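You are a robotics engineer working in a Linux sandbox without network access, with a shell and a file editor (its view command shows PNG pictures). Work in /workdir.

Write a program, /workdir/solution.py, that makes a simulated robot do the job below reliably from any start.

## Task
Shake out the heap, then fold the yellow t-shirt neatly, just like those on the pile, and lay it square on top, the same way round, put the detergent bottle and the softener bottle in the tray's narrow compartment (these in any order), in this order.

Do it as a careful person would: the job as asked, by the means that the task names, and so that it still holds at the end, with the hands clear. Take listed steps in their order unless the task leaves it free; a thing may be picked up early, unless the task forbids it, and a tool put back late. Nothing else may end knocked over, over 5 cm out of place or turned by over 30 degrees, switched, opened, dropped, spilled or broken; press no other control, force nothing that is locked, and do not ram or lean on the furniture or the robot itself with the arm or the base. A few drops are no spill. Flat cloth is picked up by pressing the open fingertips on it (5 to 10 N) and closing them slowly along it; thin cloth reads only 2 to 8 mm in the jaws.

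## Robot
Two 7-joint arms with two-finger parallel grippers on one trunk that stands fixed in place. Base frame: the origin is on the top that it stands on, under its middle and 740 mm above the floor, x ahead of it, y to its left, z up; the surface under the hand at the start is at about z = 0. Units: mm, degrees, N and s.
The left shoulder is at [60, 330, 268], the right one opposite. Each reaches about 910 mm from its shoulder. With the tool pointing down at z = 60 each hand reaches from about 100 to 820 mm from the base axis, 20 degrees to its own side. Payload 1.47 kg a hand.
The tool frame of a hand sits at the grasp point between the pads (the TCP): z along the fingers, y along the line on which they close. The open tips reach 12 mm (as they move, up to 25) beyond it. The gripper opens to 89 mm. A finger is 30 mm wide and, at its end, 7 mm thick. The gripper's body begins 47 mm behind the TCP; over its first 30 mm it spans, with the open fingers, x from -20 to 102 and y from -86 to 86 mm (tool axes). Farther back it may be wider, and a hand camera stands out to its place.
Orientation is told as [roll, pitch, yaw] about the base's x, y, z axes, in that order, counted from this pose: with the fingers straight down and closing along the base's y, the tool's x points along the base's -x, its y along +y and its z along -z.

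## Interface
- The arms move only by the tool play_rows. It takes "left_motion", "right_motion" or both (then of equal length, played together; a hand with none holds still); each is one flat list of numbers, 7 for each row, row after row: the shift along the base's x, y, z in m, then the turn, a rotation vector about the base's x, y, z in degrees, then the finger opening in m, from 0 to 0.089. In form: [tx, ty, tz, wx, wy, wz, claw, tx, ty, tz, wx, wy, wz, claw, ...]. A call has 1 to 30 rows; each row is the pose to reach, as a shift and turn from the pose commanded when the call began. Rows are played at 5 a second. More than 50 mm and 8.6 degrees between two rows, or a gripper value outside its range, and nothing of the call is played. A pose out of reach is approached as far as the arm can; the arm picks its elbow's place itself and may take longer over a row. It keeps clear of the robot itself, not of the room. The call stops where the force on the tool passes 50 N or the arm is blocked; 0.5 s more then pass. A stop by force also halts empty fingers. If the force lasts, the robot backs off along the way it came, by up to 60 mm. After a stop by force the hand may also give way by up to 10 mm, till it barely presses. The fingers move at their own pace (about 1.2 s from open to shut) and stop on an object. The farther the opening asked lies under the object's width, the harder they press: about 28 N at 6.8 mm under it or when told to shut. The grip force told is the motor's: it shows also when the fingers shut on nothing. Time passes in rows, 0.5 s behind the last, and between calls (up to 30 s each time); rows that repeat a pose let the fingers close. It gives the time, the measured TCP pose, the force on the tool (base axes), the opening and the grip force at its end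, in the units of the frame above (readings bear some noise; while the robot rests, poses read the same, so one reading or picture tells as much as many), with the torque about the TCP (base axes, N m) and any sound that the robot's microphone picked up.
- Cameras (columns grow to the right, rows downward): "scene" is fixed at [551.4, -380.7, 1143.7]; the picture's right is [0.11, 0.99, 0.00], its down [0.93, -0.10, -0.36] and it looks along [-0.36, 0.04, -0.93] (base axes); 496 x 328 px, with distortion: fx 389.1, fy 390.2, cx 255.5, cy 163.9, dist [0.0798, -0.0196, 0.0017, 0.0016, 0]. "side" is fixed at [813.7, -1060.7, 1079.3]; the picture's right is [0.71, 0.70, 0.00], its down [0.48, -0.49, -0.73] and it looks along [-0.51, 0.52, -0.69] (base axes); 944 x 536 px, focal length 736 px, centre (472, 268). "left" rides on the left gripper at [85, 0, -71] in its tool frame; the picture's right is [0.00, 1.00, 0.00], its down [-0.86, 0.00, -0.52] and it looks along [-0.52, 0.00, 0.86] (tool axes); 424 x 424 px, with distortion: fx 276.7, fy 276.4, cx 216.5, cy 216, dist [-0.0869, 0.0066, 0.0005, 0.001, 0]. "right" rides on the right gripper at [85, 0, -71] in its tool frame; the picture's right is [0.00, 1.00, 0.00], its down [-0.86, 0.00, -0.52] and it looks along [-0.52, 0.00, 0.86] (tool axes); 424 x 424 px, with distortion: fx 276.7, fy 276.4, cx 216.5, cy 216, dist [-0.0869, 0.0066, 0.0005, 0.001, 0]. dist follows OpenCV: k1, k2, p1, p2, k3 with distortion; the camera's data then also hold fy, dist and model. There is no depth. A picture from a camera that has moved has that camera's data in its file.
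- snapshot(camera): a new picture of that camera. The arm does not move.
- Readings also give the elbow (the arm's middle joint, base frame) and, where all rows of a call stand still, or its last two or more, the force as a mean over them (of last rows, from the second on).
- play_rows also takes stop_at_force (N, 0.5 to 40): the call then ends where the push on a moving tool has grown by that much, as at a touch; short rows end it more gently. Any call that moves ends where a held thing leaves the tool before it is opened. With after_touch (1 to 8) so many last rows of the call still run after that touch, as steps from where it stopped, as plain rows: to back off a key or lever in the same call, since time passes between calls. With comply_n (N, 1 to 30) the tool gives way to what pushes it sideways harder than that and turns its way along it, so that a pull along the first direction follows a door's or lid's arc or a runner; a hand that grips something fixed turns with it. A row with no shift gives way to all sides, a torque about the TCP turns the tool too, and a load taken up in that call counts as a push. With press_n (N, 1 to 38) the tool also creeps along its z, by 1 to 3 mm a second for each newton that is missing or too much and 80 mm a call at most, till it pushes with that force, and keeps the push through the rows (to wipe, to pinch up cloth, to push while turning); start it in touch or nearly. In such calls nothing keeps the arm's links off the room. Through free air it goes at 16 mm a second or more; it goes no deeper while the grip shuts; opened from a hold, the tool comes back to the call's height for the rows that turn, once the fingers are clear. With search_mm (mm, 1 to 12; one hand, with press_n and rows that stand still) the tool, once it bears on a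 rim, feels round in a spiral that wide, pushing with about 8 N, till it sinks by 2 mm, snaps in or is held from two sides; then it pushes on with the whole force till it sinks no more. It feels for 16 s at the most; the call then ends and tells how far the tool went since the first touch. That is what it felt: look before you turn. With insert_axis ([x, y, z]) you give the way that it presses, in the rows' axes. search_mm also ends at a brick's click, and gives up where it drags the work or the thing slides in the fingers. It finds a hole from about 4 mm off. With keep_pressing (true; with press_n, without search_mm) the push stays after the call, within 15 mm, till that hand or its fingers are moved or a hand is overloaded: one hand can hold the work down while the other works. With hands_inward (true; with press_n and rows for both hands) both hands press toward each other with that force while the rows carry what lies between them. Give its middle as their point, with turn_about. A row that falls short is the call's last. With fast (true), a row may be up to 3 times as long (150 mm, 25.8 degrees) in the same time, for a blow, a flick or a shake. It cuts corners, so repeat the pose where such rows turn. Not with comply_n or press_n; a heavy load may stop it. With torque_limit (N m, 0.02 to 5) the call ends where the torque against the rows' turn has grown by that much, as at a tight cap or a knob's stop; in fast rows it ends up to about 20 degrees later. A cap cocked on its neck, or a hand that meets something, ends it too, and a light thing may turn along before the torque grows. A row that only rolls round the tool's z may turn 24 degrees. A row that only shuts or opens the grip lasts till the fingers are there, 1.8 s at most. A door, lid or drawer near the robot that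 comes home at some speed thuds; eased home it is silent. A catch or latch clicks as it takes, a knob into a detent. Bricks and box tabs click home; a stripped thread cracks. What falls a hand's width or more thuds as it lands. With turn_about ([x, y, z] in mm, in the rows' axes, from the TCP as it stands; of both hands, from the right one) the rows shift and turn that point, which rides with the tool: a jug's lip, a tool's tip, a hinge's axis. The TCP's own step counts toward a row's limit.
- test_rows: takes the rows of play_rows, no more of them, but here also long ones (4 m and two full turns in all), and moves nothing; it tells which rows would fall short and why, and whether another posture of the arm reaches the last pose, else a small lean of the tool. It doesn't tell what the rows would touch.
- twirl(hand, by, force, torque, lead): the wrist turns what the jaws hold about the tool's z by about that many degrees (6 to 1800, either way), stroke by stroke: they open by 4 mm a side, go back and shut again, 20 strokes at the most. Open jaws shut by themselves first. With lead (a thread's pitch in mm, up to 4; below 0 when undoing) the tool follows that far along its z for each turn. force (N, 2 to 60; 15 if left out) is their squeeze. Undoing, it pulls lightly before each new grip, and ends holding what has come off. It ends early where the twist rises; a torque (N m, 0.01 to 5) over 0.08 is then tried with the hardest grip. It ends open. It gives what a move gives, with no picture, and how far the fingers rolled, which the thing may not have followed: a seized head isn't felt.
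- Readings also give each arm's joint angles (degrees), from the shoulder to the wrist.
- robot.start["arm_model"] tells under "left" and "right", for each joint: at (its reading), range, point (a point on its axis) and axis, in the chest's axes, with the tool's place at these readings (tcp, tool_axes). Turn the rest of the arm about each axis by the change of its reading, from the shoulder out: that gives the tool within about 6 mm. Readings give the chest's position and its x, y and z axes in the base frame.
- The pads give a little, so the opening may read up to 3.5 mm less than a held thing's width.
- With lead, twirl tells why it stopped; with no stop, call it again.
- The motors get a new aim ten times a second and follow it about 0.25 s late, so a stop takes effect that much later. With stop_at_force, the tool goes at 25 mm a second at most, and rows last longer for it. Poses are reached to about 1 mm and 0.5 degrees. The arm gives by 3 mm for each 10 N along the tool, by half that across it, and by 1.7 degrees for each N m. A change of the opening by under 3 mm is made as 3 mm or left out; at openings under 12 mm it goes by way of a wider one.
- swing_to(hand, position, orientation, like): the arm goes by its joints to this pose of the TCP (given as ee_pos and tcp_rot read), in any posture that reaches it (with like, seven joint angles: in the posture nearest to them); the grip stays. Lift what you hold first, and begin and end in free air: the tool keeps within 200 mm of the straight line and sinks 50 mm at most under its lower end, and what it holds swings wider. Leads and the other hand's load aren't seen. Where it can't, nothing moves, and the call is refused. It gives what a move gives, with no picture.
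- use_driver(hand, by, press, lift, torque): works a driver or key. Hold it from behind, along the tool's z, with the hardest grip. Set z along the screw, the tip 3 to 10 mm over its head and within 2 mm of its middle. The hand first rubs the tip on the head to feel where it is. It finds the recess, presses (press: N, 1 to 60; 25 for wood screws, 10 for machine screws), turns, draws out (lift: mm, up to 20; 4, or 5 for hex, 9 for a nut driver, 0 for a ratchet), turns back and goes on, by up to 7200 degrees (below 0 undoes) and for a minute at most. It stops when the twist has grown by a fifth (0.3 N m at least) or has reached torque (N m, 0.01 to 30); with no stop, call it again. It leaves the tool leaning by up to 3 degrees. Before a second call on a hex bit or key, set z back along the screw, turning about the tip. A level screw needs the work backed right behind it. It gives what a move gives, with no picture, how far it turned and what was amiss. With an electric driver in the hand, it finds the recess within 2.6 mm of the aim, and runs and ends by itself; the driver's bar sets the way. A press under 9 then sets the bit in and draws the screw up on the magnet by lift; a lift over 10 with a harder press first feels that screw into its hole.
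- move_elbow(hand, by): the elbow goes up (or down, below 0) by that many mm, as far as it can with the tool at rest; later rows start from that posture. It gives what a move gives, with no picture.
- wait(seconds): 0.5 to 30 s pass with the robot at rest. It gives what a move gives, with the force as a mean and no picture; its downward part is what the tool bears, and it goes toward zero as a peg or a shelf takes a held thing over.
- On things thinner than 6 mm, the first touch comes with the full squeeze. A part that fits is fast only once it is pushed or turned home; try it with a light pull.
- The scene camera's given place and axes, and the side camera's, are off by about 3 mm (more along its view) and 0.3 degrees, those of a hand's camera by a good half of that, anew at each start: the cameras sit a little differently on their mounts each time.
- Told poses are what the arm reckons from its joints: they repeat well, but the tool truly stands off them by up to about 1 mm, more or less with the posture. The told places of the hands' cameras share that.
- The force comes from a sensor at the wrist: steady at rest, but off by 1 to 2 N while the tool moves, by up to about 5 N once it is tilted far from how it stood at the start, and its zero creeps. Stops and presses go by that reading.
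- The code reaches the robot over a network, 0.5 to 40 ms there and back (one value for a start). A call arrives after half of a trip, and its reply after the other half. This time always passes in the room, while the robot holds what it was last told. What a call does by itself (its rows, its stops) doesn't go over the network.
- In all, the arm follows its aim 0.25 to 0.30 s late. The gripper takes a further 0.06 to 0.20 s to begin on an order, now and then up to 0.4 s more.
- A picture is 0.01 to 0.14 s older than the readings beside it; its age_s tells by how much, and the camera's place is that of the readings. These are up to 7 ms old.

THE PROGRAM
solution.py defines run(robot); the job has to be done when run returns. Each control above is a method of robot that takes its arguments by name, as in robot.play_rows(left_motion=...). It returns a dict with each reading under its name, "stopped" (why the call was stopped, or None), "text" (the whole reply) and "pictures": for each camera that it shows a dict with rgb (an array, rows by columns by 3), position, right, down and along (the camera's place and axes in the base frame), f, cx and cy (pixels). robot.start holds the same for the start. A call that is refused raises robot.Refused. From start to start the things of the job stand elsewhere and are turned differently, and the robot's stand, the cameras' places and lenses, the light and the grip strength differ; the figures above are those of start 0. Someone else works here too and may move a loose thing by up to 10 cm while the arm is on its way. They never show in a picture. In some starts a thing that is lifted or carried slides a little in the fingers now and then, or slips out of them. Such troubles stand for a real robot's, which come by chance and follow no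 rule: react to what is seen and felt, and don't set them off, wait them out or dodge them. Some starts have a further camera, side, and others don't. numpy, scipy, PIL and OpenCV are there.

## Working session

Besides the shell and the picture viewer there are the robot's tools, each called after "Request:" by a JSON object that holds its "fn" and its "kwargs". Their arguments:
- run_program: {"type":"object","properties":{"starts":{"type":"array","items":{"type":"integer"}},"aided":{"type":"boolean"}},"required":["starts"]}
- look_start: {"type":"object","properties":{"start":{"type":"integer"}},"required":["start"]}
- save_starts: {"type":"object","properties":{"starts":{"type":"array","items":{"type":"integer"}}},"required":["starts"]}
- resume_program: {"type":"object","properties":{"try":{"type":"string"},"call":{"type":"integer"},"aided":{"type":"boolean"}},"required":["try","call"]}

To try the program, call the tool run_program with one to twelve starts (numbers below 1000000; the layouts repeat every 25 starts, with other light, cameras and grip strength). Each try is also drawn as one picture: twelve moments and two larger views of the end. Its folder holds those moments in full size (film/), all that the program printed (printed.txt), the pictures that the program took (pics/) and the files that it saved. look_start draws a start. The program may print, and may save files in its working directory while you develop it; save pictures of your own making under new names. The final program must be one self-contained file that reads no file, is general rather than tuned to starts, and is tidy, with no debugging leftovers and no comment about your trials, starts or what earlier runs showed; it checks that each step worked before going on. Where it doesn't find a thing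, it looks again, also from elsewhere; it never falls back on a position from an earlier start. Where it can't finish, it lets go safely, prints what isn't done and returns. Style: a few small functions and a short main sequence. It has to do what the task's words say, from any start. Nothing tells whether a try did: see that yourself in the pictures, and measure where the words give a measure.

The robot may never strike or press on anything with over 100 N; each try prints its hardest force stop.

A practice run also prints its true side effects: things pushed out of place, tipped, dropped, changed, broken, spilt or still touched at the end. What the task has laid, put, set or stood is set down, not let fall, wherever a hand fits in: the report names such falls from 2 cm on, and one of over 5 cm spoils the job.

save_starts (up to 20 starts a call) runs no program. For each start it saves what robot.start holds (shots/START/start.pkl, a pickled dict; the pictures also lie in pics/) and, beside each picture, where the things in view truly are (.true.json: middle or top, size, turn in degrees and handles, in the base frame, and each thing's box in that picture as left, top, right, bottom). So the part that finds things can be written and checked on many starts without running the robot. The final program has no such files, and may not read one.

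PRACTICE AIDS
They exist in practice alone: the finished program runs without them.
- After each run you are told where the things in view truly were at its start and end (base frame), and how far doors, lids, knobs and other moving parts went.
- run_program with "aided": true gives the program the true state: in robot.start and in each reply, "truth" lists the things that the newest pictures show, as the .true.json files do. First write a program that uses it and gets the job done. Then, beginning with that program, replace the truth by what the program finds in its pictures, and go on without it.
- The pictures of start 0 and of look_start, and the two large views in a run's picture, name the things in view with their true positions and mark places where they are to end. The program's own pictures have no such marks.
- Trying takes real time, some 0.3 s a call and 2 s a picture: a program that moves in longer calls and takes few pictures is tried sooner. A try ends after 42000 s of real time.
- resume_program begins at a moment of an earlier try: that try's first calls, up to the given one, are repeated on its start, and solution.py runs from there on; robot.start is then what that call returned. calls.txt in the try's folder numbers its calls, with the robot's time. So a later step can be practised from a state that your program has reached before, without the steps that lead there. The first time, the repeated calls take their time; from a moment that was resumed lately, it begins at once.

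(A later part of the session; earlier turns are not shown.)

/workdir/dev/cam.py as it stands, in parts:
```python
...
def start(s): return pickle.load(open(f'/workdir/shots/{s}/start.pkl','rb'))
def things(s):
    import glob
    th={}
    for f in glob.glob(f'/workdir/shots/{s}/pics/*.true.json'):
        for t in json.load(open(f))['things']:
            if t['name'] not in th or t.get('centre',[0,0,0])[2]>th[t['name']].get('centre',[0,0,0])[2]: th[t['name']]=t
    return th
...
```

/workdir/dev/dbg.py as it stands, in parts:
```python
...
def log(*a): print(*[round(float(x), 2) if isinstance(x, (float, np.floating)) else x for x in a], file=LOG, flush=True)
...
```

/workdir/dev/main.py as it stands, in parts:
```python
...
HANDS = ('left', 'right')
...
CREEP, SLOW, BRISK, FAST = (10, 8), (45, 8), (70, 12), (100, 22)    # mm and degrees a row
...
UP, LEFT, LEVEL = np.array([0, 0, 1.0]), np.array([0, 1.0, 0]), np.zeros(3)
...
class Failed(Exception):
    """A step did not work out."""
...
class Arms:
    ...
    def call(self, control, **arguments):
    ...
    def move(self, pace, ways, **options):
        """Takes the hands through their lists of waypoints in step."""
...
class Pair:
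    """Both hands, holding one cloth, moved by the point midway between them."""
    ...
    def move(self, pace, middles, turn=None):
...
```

View /workdir/dev/v.png

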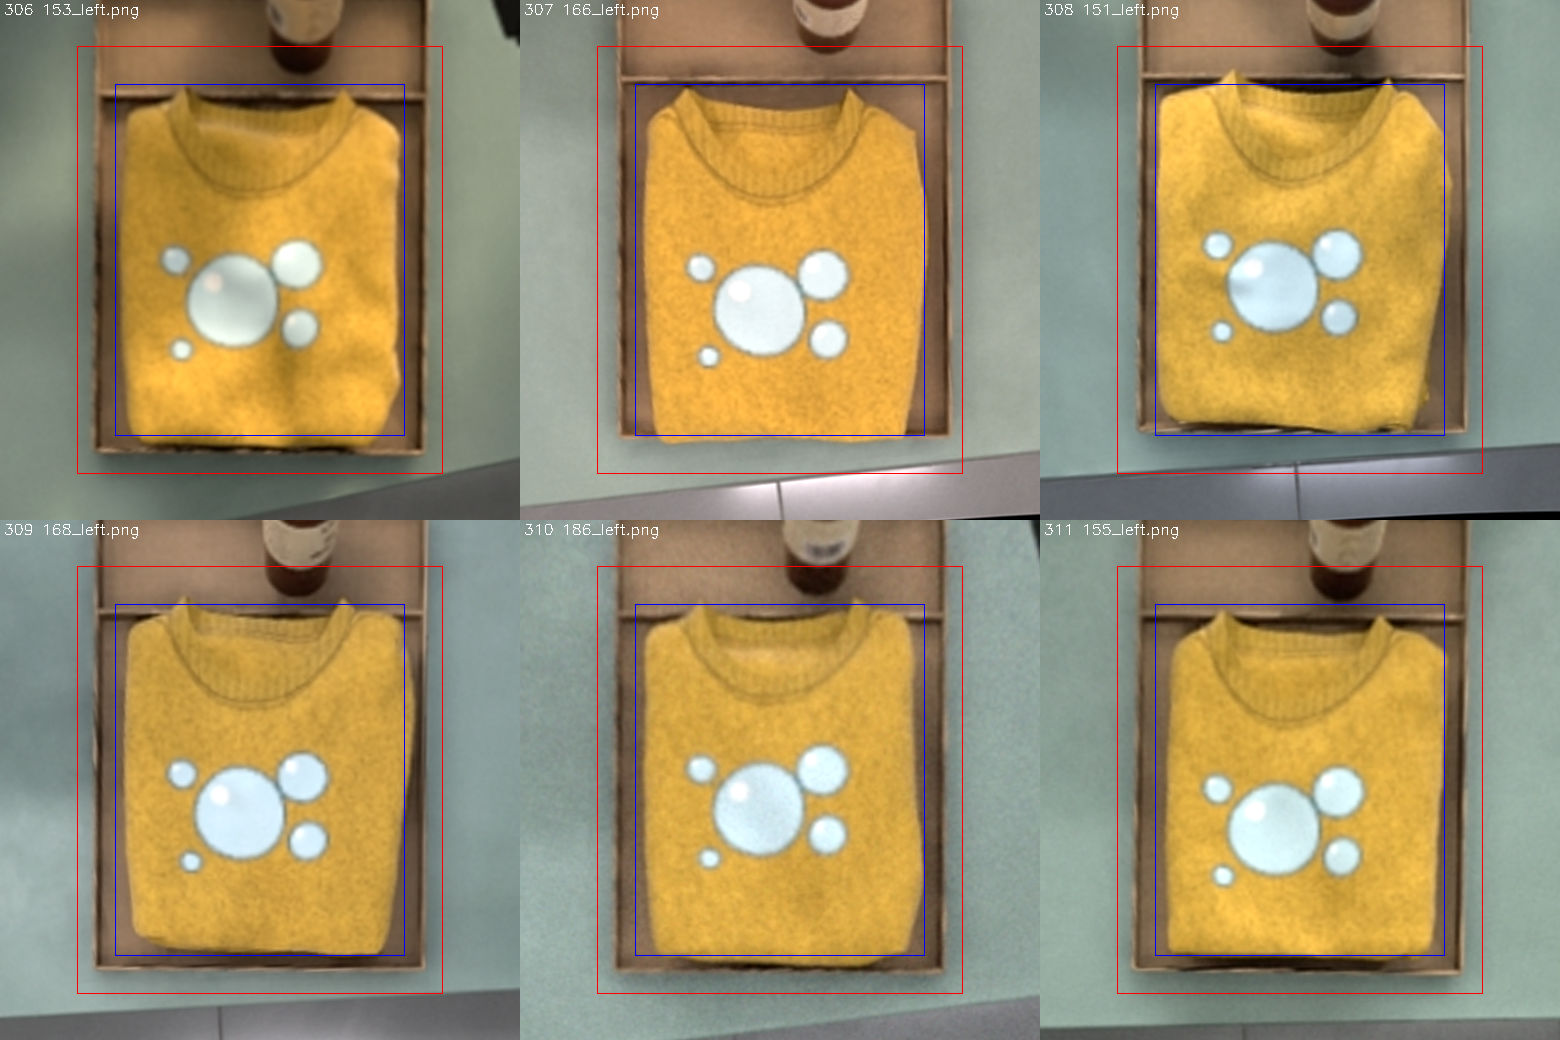

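```bash
cd /workdir/dev; cat sv.py; python3 - <<'EOF'
import cv2,glob
for s in (300,303,306):
    f=sorted(glob.glob(f'/workdir/runs/026_start{s}/film/*.png'))[-1]; print(f,cv2.imread(f).shape)
    print(cv2.imread(f'/workdir/runs/026_start{s}/film.png').shape)
EOF
for s in 300 303 306 308; do ls ../runs/026_start$s/pics | grep right.png | tail -8 | tr '\n' ' '; echo; done
```

```text
import sys,os
from cam import *
from mont import mont
run=sys.argv[1]; ims=[]
for s in sys.argv[2].split(','):
    f=f'/workdir/runs/{run}_start{s}/end_side.pkl'
    if not os.path.exists(f): continue
    p,tr=L(f); c=things(int(s)%25)['folded yellow t-shirt']['centre']; u,v=project(p,np.array(c,float)+[0,0,20]).astype(int)
    im=p['rgb'][max(v-75,0):v+75,max(u-95,0):u+95,::-1]; im=cv2.resize(im,None,fx=2.6,fy=2.6,interpolation=cv2.INTER_CUBIC); im=np.clip(255*(im/np.percentile(im,99.5)),0,255).astype(np.uint8)
    cv2.putText(im,s,(3,14),0,0.5,(255,255,255),1); ims.append(im)
mont(ims,3,494)
/workdir/runs/026_start300/film/11_240s.png (400, 640, 3)
(1000, 1280, 3)
/workdir/runs/026_start303/film/11_285s.png (400, 640, 3)
(1000, 1280, 3)
/workdir/runs/026_start306/film/11_253s.png (400, 640, 3)
(1000, 1280, 3)
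119_right.png 121_right.png 134_right.png 136_right.png 140_right.png 142_right.png 156_right.png 158_right.png 
149_right.png 152_right.png 155_right.png 163_right.png 166_right.png 168_right.png 182_right.png 184_right.png 
121_right.png 123_right.png 138_right.png 140_right.png 143_right.png 145_right.png 159_right.png 162_right.png 
120_right.png 122_right.png 136_right.png 138_right.png 141_right.png 143_right.png 157_right.png 161_right.png 
```

```bash
cd /workdir/dev; python3 - <<'EOF'
import cv2,glob,numpy as np
from mont import mont
ims=[]
for s in (303,306,308,302):
    im=cv2.imread(f'/workdir/runs/026_start{s}/film.png')[600:]
    ims.append(im)
cv2.imwrite('v.png',np.vstack(ims))
EOF
```

```text
(no output)
```

View /workdir/dev/v.png

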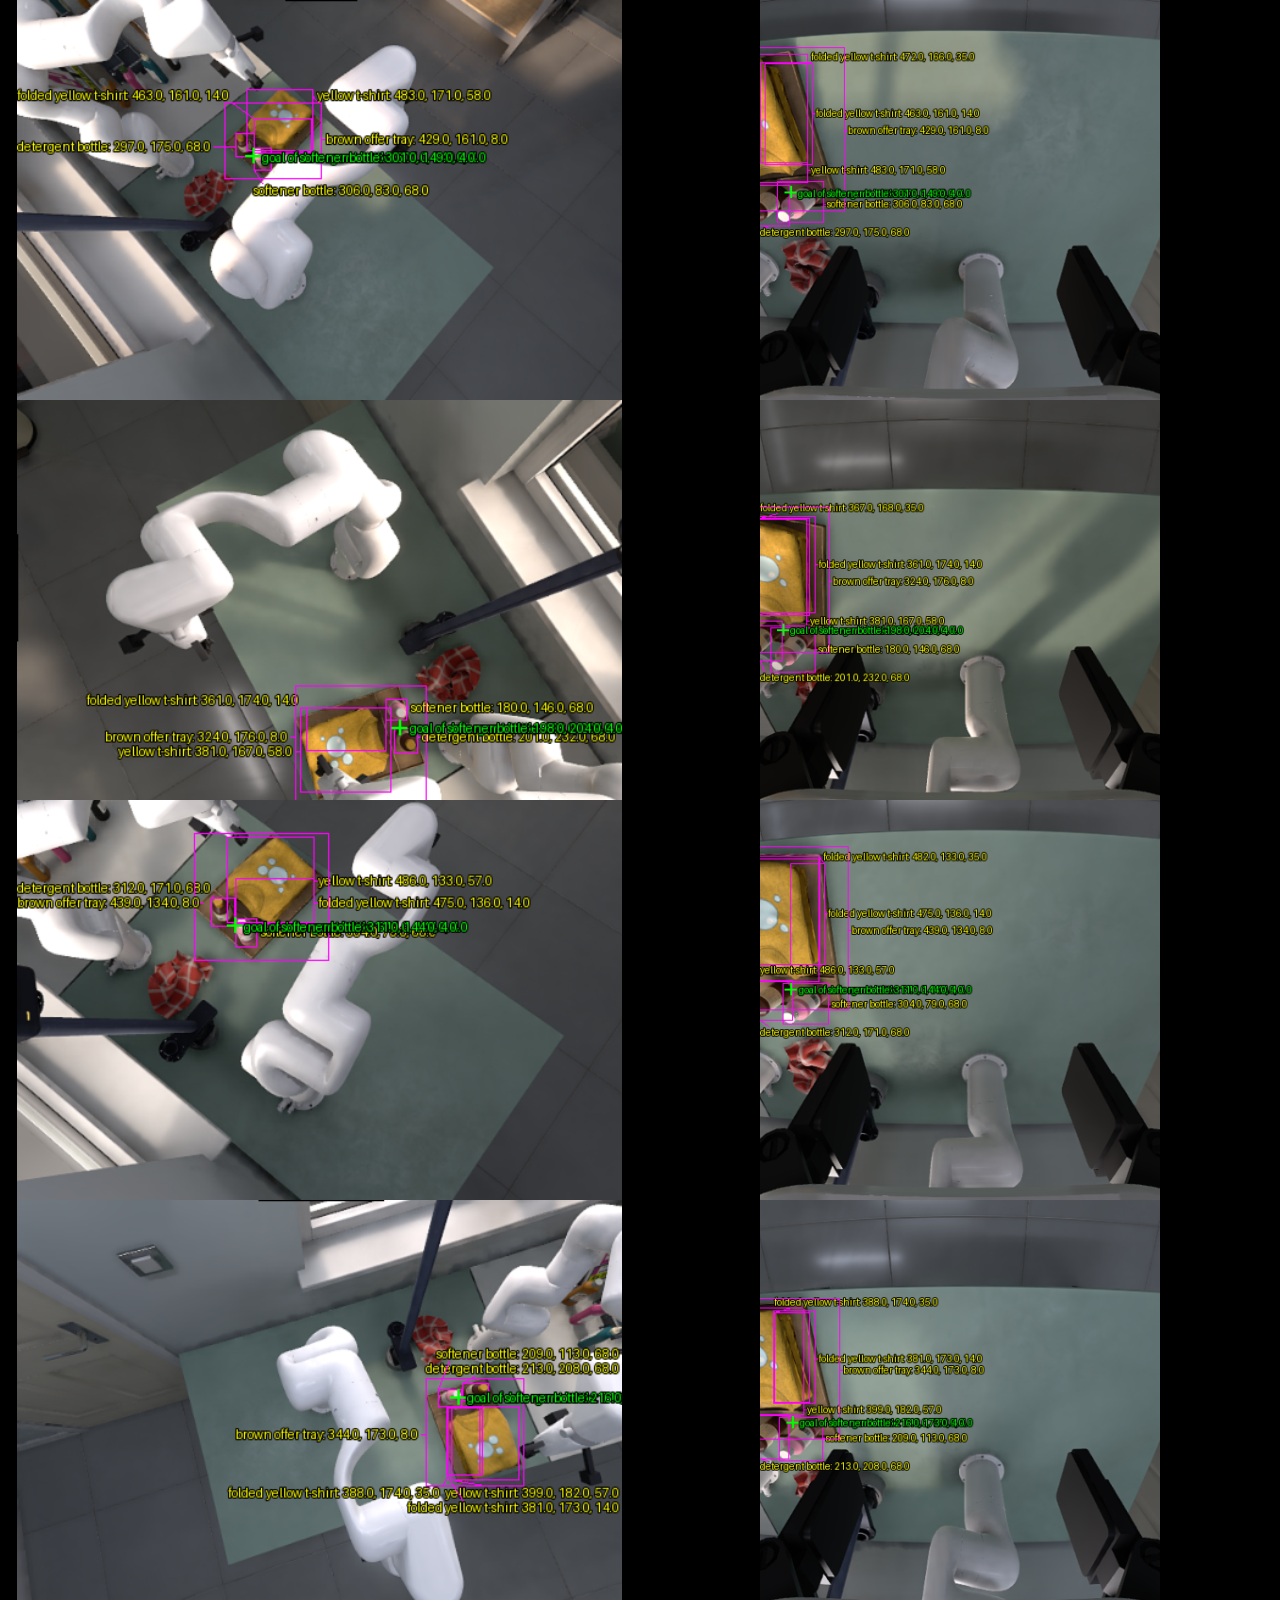

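```bash
cd /workdir/dev; cat build.py; echo ------; cat ext.py; echo -----; cat topple.py; echo ----; cat only_bottles.py; echo; diff <(grep -v 'DBG' main.py) rel_026.py | head -40; grep -n "DBG" main.py | head -60
```

```text
import sys,re
s=open('/workdir/dev/main.py').read()
if sys.argv[1]=='dev':
    s=s+'\n\n'+open('/workdir/dev/dbg.py').read()+''.join('\n'+open('/workdir/dev/'+f).read() for f in sys.argv[2:])
else:
    s=''.join(l.replace('#REL ','') for l in s.splitlines(True) if '# DBG' not in l)
    s=re.sub(r"picture\(('left'|'right'|hand|camera), ('\w+'|name)\)",r"picture(\1)",s)
    s=s.replace(", name=None)",")").replace("survey(arms, name='","survey(arms, ~'")
    s=re.sub(r"survey\(arms, ~'\w+'\)","survey(arms)",s); s=re.sub(r"survey\(arms, (\w+), '\w+'\)",r"survey(arms, \1)",s)
open('/workdir/solution.py','w').write(s)
------
-----
import zlib
def topple(arms):
    rng = np.random.default_rng(zlib.crc32(arms.robot.start['pictures']['scene']['rgb'].tobytes()))
    feet = locate(look_around(arms), find_standing)
    name = list(BOTTLES)[rng.integers(2)]
    goal = [vec(330, -480), vec(400, -330), vec(330, -180), vec(260, -90), vec(380, -120)][rng.integers(5)]
    log('TOPPLE', name, goal)
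    try:
        take_bottle(arms, name, feet.pop(name), feet.values())
        carry(arms, [vec(arms.tip('right')[0], -540), goal])
    except Failed as e:
        log('topple fail', e)
    set_down(arms)
    foot = locate(look_around(arms), find_standing)[name]
    d = toward(rng.uniform(0, 360))
    if foot[0] + 200 * d[0] > 520: d = -d
    make_room(arms, foot)
    yaw = jaws_along('right', foot, leftward(d))
    arms.move(FAST, {'right': [at('right', foot - 50 * d + z * UP, yaw, 0) for z in (200, 95)]})
    arms.move(SLOW, {'right': [at('right', foot + 40 * d + z * UP, yaw, 0) for z in (95, 200)]})
    arms.move(SLOW, {'right': [(None, None, None, OPEN)]})
    log('TOPPLED', heading(d))
STEPS = topple, stow_bottles
BOTTLE_ATTEMPTS = 9
----
STEPS = stow_bottles,; BOTTLE_ATTEMPTS = 10

182,183c182,183
<     #REL def picture(self, camera):
<     #REL     return self.robot.snapshot(camera=camera)['pictures'][camera]
---
>     def picture(self, camera):
>         return self.robot.snapshot(camera=camera)['pictures'][camera]
529c529
< def survey(arms, view=MIDDLE_VIEW, name=None):
---
> def survey(arms, view=MIDDLE_VIEW):
533c533
<     return arms.picture('right', name)
---
>     return arms.picture('right')
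542c542
<             return find(arms.picture('left', 'tray'), *arguments)
---
>             return find(arms.picture('left'), *arguments)
550c550
<     middle, end = (Shirt(survey(arms, view, 'find'), 20) for view in (MIDDLE_VIEW, END_VIEW))
---
>     middle, end = (Shirt(survey(arms, view), 20) for view in (MIDDLE_VIEW, END_VIEW))
561c561
<     tip, inward = Shirt(arms.picture('right', 'heap')).tip(0.6 * side)
---
>     tip, inward = Shirt(arms.picture('right')).tip(0.6 * side)
580c580
<     tip, inward = Shirt(arms.picture('left', 'drag')).tip(4 * LEFT)
---
>     tip, inward = Shirt(arms.picture('left')).tip(4 * LEFT)
598c598
<         shirt = Shirt(survey(arms, name='A'))
---
>         shirt = Shirt(survey(arms))
626c626
<     return Shirt(survey(arms, name='B'))
---
>     return Shirt(survey(arms))
652c652
<     shirt = Shirt(survey(arms, name='C'), 8)
182:    def picture(self, camera, name=None):  # DBG
183:        reply = self.robot.snapshot(camera=camera)  # DBG
184:        dbg_picture(self, reply, camera, name)  # DBG
185:        return reply['pictures'][camera]  # DBG
197:        dbg_reply(self, reply)  # DBG
238:            show(self, 'unwound')  # DBG
278:            log('span', self.span, pull)  # DBG
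430:    log('tray', score, end + along * NARROW_MIDDLE, heading(along))  # DBG
462:    log('standing', name, score.max(), GRID[score >= 0.99 * score.max()].mean(0))  # DBG
478:    log('lying', name, best[0], best[1], heading(best[2]))  # DBG
497:        show(arms, 'pinched')  # DBG
611:        log('hem', score, hem, heading(up))  # DBG
636:    show(arms, 'hem up'); side_view(arms, 'hem_side')  # DBG
638:    show(arms, 'laid B')  # DBG
652:    log('halve', score, collar, heading(down), middle, width, chest - collar)  # DBG
660:    side_view(arms, 'hang_side')  # DBG
673:    log('stack', score, collar, heading(down), length, aside, width)  # DBG
685:    show(arms, 'over'); side_view(arms, 'over_side')  # DBG
697:    arms.picture('left', 'end'); side_view(arms, 'end_side')  # DBG
699:    log('CHECK', (after.bounds - before.bounds).ravel(), 'print', after.chest - before.chest)  # DBG
732:            log('FAILED', problem); show(arms, 'failed')  # DBG
765:    show(arms, 'gripped')  # DBG
808:        show(arms, 'down')  # DBG
827:    show(arms, 'upright')  # DBG
852:            log('FAILED', problem); show(arms, 'failed')  # DBG
865:    for step in (*STEPS, survey):  # DBG
870:    arms.picture('left', 'final'); show(arms, 'final')  # DBG
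871:STEPS = fold_shirt, stow_bottles  # DBGcat: ext.py: No such file or directory
```

```bash
cd /workdir/dev; cat dbg.py; sed -n 720,740p main.py; cat fake3.py | head -60
```

```text
import pickle, time
np.set_printoptions(precision=1, suppress=True, linewidth=200)
LOG = open('log.txt', 'w'); T0 = time.time(); NCALL = [0]; NAMES = {}; SEEN = {}
def log(*a): print(*[round(float(x), 2) if isinstance(x, (float, np.floating)) else x for x in a], file=LOG, flush=True)
def dbg_reply(arms, rep):
    NCALL[0] += 1
    if rep.get('stopped'): log('STOP', NCALL[0], rep['stopped']); show(arms, 'stop')
    for l in rep['text'].split('\n'):
        if not l.startswith(('left', 'right', 'time', 'chest', 'stops so far', 'hardest press', 'stopped')): log('TEXT', l)
def show(arms, tag=''):
    log('TIME', tag, arms.state['time'], round(time.time() - T0), 'call', NCALL[0])
    for h in HANDS:
        p = arms.pose(h)
        log('  ', h[0], p[0].round(), round(p[1]), p[2][:2].round(), 'F', arms.read(h, 'ft_force'), 'w', arms.read(h, 'grip_width'), 'q', arms.read(h, 'joint angles').round().astype(int))
def dbg_picture(arms, rep, camera, name):
    NCALL[0] += 1
    for t in rep.get('truth') or []:
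        if t['name'] == 'yellow t-shirt':
            log('TRUTH', name, np.array(t['own_corners'] + [t['neck']]).astype(int).tolist(), {k: v for k, v in t.items() if k not in ('name', 'corners', 'own_corners', 'neck', 'box', 'centre')})
        elif 'bottle' in t['name'] or t['name'] == 'brown offer tray':
            c = np.array(t['centre']); old = SEEN.get(t['name'], c); SEEN[t['name']] = c
            if norm(c - old) > 3: log('MOVED', t['name'], old, c, t.get('tilt'), t.get('yaw'))
    if name:
        NAMES[name] = NAMES.get(name, 0) + 1
        name += '' if NAMES[name] == 1 else str(NAMES[name]); log('PIC', name, 'call', NCALL[0])
        pickle.dump((rep['pictures'][camera], rep.get('truth')), open(name + '.pkl', 'wb'))
def side_view(arms, name):
    if 'side' in arms.robot.start['pictures']: arms.picture('side', name)
_run = run
def run(robot):
    try: _run(robot)
    except Exception:
        import traceback; log(traceback.format_exc()); print(traceback.format_exc()[-600:])
            take_a_corner(arms, side, pile is not None)
            side, pile = -LEFT, None
            shake_out(arms)
            shirt = lay_flat(arms)
            if not shirt.face_up:
                side = LEFT    # starting again from the other sleeve turns it over
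            pile = stack(arms, halve(arms, shirt))
            pat_down(arms, check_stack(arms, pile))
            check_stack(arms, pile)
            return
        except Failed as problem:
            print('Starting the shirt again:', problem)
            log('FAILED', problem); show(arms, 'failed')  # DBG
            with suppress(Failed):
                put_down(arms)
    raise Failed('the shirt could not be folded neatly onto the pile')


# ---------------------------------------------------------------- the bottles

def look_around(arms):
"""Kinematics-only stand-in: row limits, reach, elbow, arm-arm clearance."""
import sys, os, pickle, json, numpy as np, cv2
sys.path.insert(0,'/workdir/dev')
import kin, cam
from scipy.spatial.transform import Rotation as Rot
class Refused(Exception): pass
def spheres(h,q,w):
    p,R,P,A=kin.fk(h,q); S=[]
    def seg(a,b,r,tag,n=5):
        for t in np.linspace(0,1,n): S.append((*(a+(b-a)*t),r,tag))
    sh=np.r_[kin.BASE[h],268]; j6=p-247*R[:,2]
    seg(sh*[1,1,0],sh*[1,1,.6],50,0); seg(sh,sh,72,1,1); seg(sh,P[3],55,2,6)
    a5=A[4]*np.sign(A[4]@(j6-P[3])); w5=P[4]+a5*((j6-P[4])@a5)
    seg(P[3],w5-a5*250,55,3,3); seg(w5-a5*250,w5,46,4,7); seg(w5,j6,52,5,3); seg(j6,p-130*R[:,2],42,6,4)
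    for y in (-22,22): seg(p+R@[0,y,-130],p+R@[0,y,-85],34,7,2)
    for y in (-1,1): seg(p+R@[0,y*(32+w*.35),-65],p+R@[0,y*(w/2+2),12],16,8,4)
    seg(p+R@[92,0,-83],p+R@[50,0,-100],27,9,3)
    return np.array(S)
class Fake:
    Refused=Refused
    def __init__(s,k):
        s.start=cam.start(k); s.start['truth']=list(cam.things(k).values()); s.t=0; s.n=0
        s.q={h:np.array(s.start[h+'_joint angles']) for h in ('left','right')}
        s.w={h:89. for h in s.q}; s.pose={h:kin.fk(h,s.q[h])[:2] for h in s.q}
    def read(s):
        d={'time':round(s.t,1),'stopped':None,'text':'time','pictures':{}}
        for h in s.q:
            p,R=s.pose[h]
            d.update({h+'_ee_pos':p.round(1).tolist(),h+'_tcp_rot':Rot.from_matrix(R@kin.R0.T).as_euler('xyz',degrees=True).round(1).tolist(),h+'_ft_force':[0,(2 if h=='right' else -2),0],h+'_grip_width':(46.5 if s.w[h]==40 else max(s.w[h],5)),h+'_finger_force':0,h+'_joint angles':s.q[h].round(1).tolist()})
        return d
    def snapshot(s,camera):
        s.n+=1; d=s.read(); d['pictures']={camera:s.start['pictures'][camera]}; d['truth']=s.start['truth']; return d
    def swing_to(s,**kw): print('swing',kw); return s.read()
    def wait(s,seconds): s.t+=seconds; return s.read()
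    def play_rows(s,left_motion=None,right_motion=None,fast=False,**kw):
        s.n+=1; k=3 if fast else 1; M={h:np.array(m).reshape(-1,7) for h,m in (('left',left_motion),('right',right_motion)) if m is not None}
        P0=dict(s.pose); msg={}; n=len(next(iter(M.values()))); assert n<=30 and all(len(m)==n for m in M.values()); worst=12
        for i in range(n):
            for h,m in M.items():
                r=m[i]; p=P0[h][0]+r[:3]*1000; R=Rot.from_rotvec(r[3:6],degrees=True).as_matrix()@P0[h][1]; pp,RR=s.pose[h]
                a=np.degrees(Rot.from_matrix(R@RR.T).magnitude())
                if np.linalg.norm(p-pp)>50*k or a>8.6*k: msg[h,'row']=(i,np.linalg.norm(p-pp),a)
                s.q[h],e,ea,P=kin.ik(h,p,R,s.q[h],it=10); s.pose[h]=(p,R); s.w[h]=r[6]*1000
                if e>4 or ea>2: msg[h,'short']=(i,p.round(),round(e),round(ea),s.q[h].round())
                if P[3][0]<-48 and P[3][0]<msg.get((h,'elbow'),(0,0,[0]))[2][0]: msg[h,'elbow']=(i,p.round(),P[3].round(),s.q[h].round())
                if abs(s.q[h][6])>165 or s.q[h][3]>176 or abs(s.q[h][4])>120: msg[h,'limit']=(i,p.round(),s.q[h].round())
            a,b=[spheres(h,s.q[h],s.w[h]) for h in s.q]
            D=np.linalg.norm(a[:,None,:3]-b[None,:,:3],axis=2)-a[:,None,3]-b[None,:,3]; u,v=np.unravel_index(D.argmin(),D.shape)
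            if D.min()<worst+13: 
                if 'near' not in msg or D.min()<msg['near'][1]: msg['near']=(i,round(D.min()),'parts',a[u,4],b[v,4],s.pose['left'][0].round(),s.pose['right'][0].round())
        f=sys._getframe(1); tr=[]
        while f and f.f_code.co_name!='run': tr.append(f'{f.f_code.co_name}:{f.f_lineno}'); f=f.f_back
        for a,b in msg.items(): print('call',s.n,[t for t in tr if t.split(':')[0] not in('play','move','call','play_rows')][:2],a,*b)
        s.t+=n*.2+.5+(4 if 'press_n' in kw else 0)
        return s.read()

if __name__=='__main__':
    os.makedirs('/tmp/f',exist_ok=True); os.chdir('/tmp/f'); np.set_printoptions(suppress=True,linewidth=200)
    g={}; exec(open('/workdir/solution.py').read(),g)
    old=g["Arms"].picture
```

```bash
cd /workdir/dev; python3 - <<'EOF'
from cam import *
tab={s:[round(x) for x in things(s)['brown offer tray']['centre'][:2]] for s in range(25)}
src='''import sys
TRAYS = %r
MODES = ['check', 'facedown', ('stack', 2, 'left'), ('stack', 4, 'right'), ('lay_flat', 2, 'left'), ('halve', 2, 'right'),
         'top', ('spread', 2, 'right'), ('stack', 3, 'left'), 'check', ('lay_flat', 3, 'right'), ('stack', 2, 'both')]
M = {'mode': None, 'n': 0}
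def choose(arms):
    c = [t['centre'][:2] for t in arms.robot.start['truth'] if t['name'] == 'brown offer tray'][0]
    k = min(TRAYS, key=lambda s: norm(np.subtract(TRAYS[s], c)))
    M['mode'] = MODES[k %% 12]; log('MODE', k, M['mode']); print('MODE', k, M['mode'])
def lose(arms, hands):
    M['mode'] = None
    arms.move(SLOW, {h: [(None, None, None, 30)] for h in hands}); arms.call('wait', seconds=1)
    arms.move(SLOW, {h: [(None, None, None, 0)] for h in hands})
    raise Failed('practice: hand opened')
_pm = Pair.move
def pm(self, *a, **k):
    m = M['mode']
    if isinstance(m, tuple) and sys._getframe(1).f_code.co_name == m[0]:
        M['n'] += 1
        if M['n'] == m[1]: lose(self.arms, HANDS if m[2] == 'both' else [m[2]])
    return _pm(self, *a, **k)
Pair.move = pm
_shake = shake
def shake(arms, hands, *a):
    if M['mode'] == 'top': lose(arms, hands)
    return _shake(arms, hands, *a)
_cs = check_stack
def check_stack(arms, pile):
    r = _cs(arms, pile)
    if M['mode'] == 'check': M['mode'] = None; raise Failed('practice: check')
    return r
_tc = take_a_corner
def take_a_corner(arms, side, on_pile):
    if M['mode'] == 'facedown': M['mode'] = None; side = LEFT
    return _tc(arms, side, on_pile)
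STEPS = choose, fold_shirt, stow_bottles
SHIRT_ATTEMPTS = 4
''' % tab
open('mishaps.py','w').write(src)
print(tab)
EOF
python3 build.py dev mishaps.py; timeout 500 python3 fake3.py 0 2>&1 | tail -20
```

```text
{0: [325, 125], 1: [332, 169], 2: [344, 173], 3: [428, 161], 4: [425, 159], 5: [422, 144], 6: [324, 176], 7: [431, 140], 8: [438, 135], 9: [339, 156], 10: [324, 174], 11: [326, 160], 12: [446, 129], 13: [420, 148], 14: [419, 161], 15: [329, 182], 16: [425, 173], 17: [324, 136], 18: [340, 166], 19: [418, 185], 20: [419, 173], 21: [331, 174], 22: [337, 156], 23: [437, 126], 24: [442, 147]}
start 0
MODE 0 check
call 28 ['shake:514', 'shake:933'] ('right', 'elbow') 2 [ 266. -368.  459.] [ -53. -311.  543.] [-10. -33.  -0. 106.  -0. 120.  80.]
call 48 ['pinch:490', 'stack:679'] near 5 24 parts 5.0 4.0 [ 320. -155.  108.] [ 489. -158.  108.]
call 51 ['pm:928', 'stack:682'] near 5 22 parts 5.0 4.0 [320. -52. 255.] [489. -55. 255.]
call 53 ['shake:514', 'shake:933'] near 0 21 parts 5.0 4.0 [275. 243. 386.] [440. 272. 386.]
call 55 ['pm:928', 'stack:689'] near 9 9 parts 5.0 4.0 [326. -43. 186.] [492. -14. 186.]
call 56 ['pm:928', 'stack:689'] near 0 11 parts 5.0 4.0 [323. -22. 209.] [488.   7. 209.]
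call 58 ['let_go:523', 'stack:690'] near 3 17 parts 9.0 7.0 [296. 225. 234.] [458. 203. 213.]
Starting the shirt again: practice: check
Not done: the shirt could not be folded neatly onto the pile
  time 140 calls 102
```

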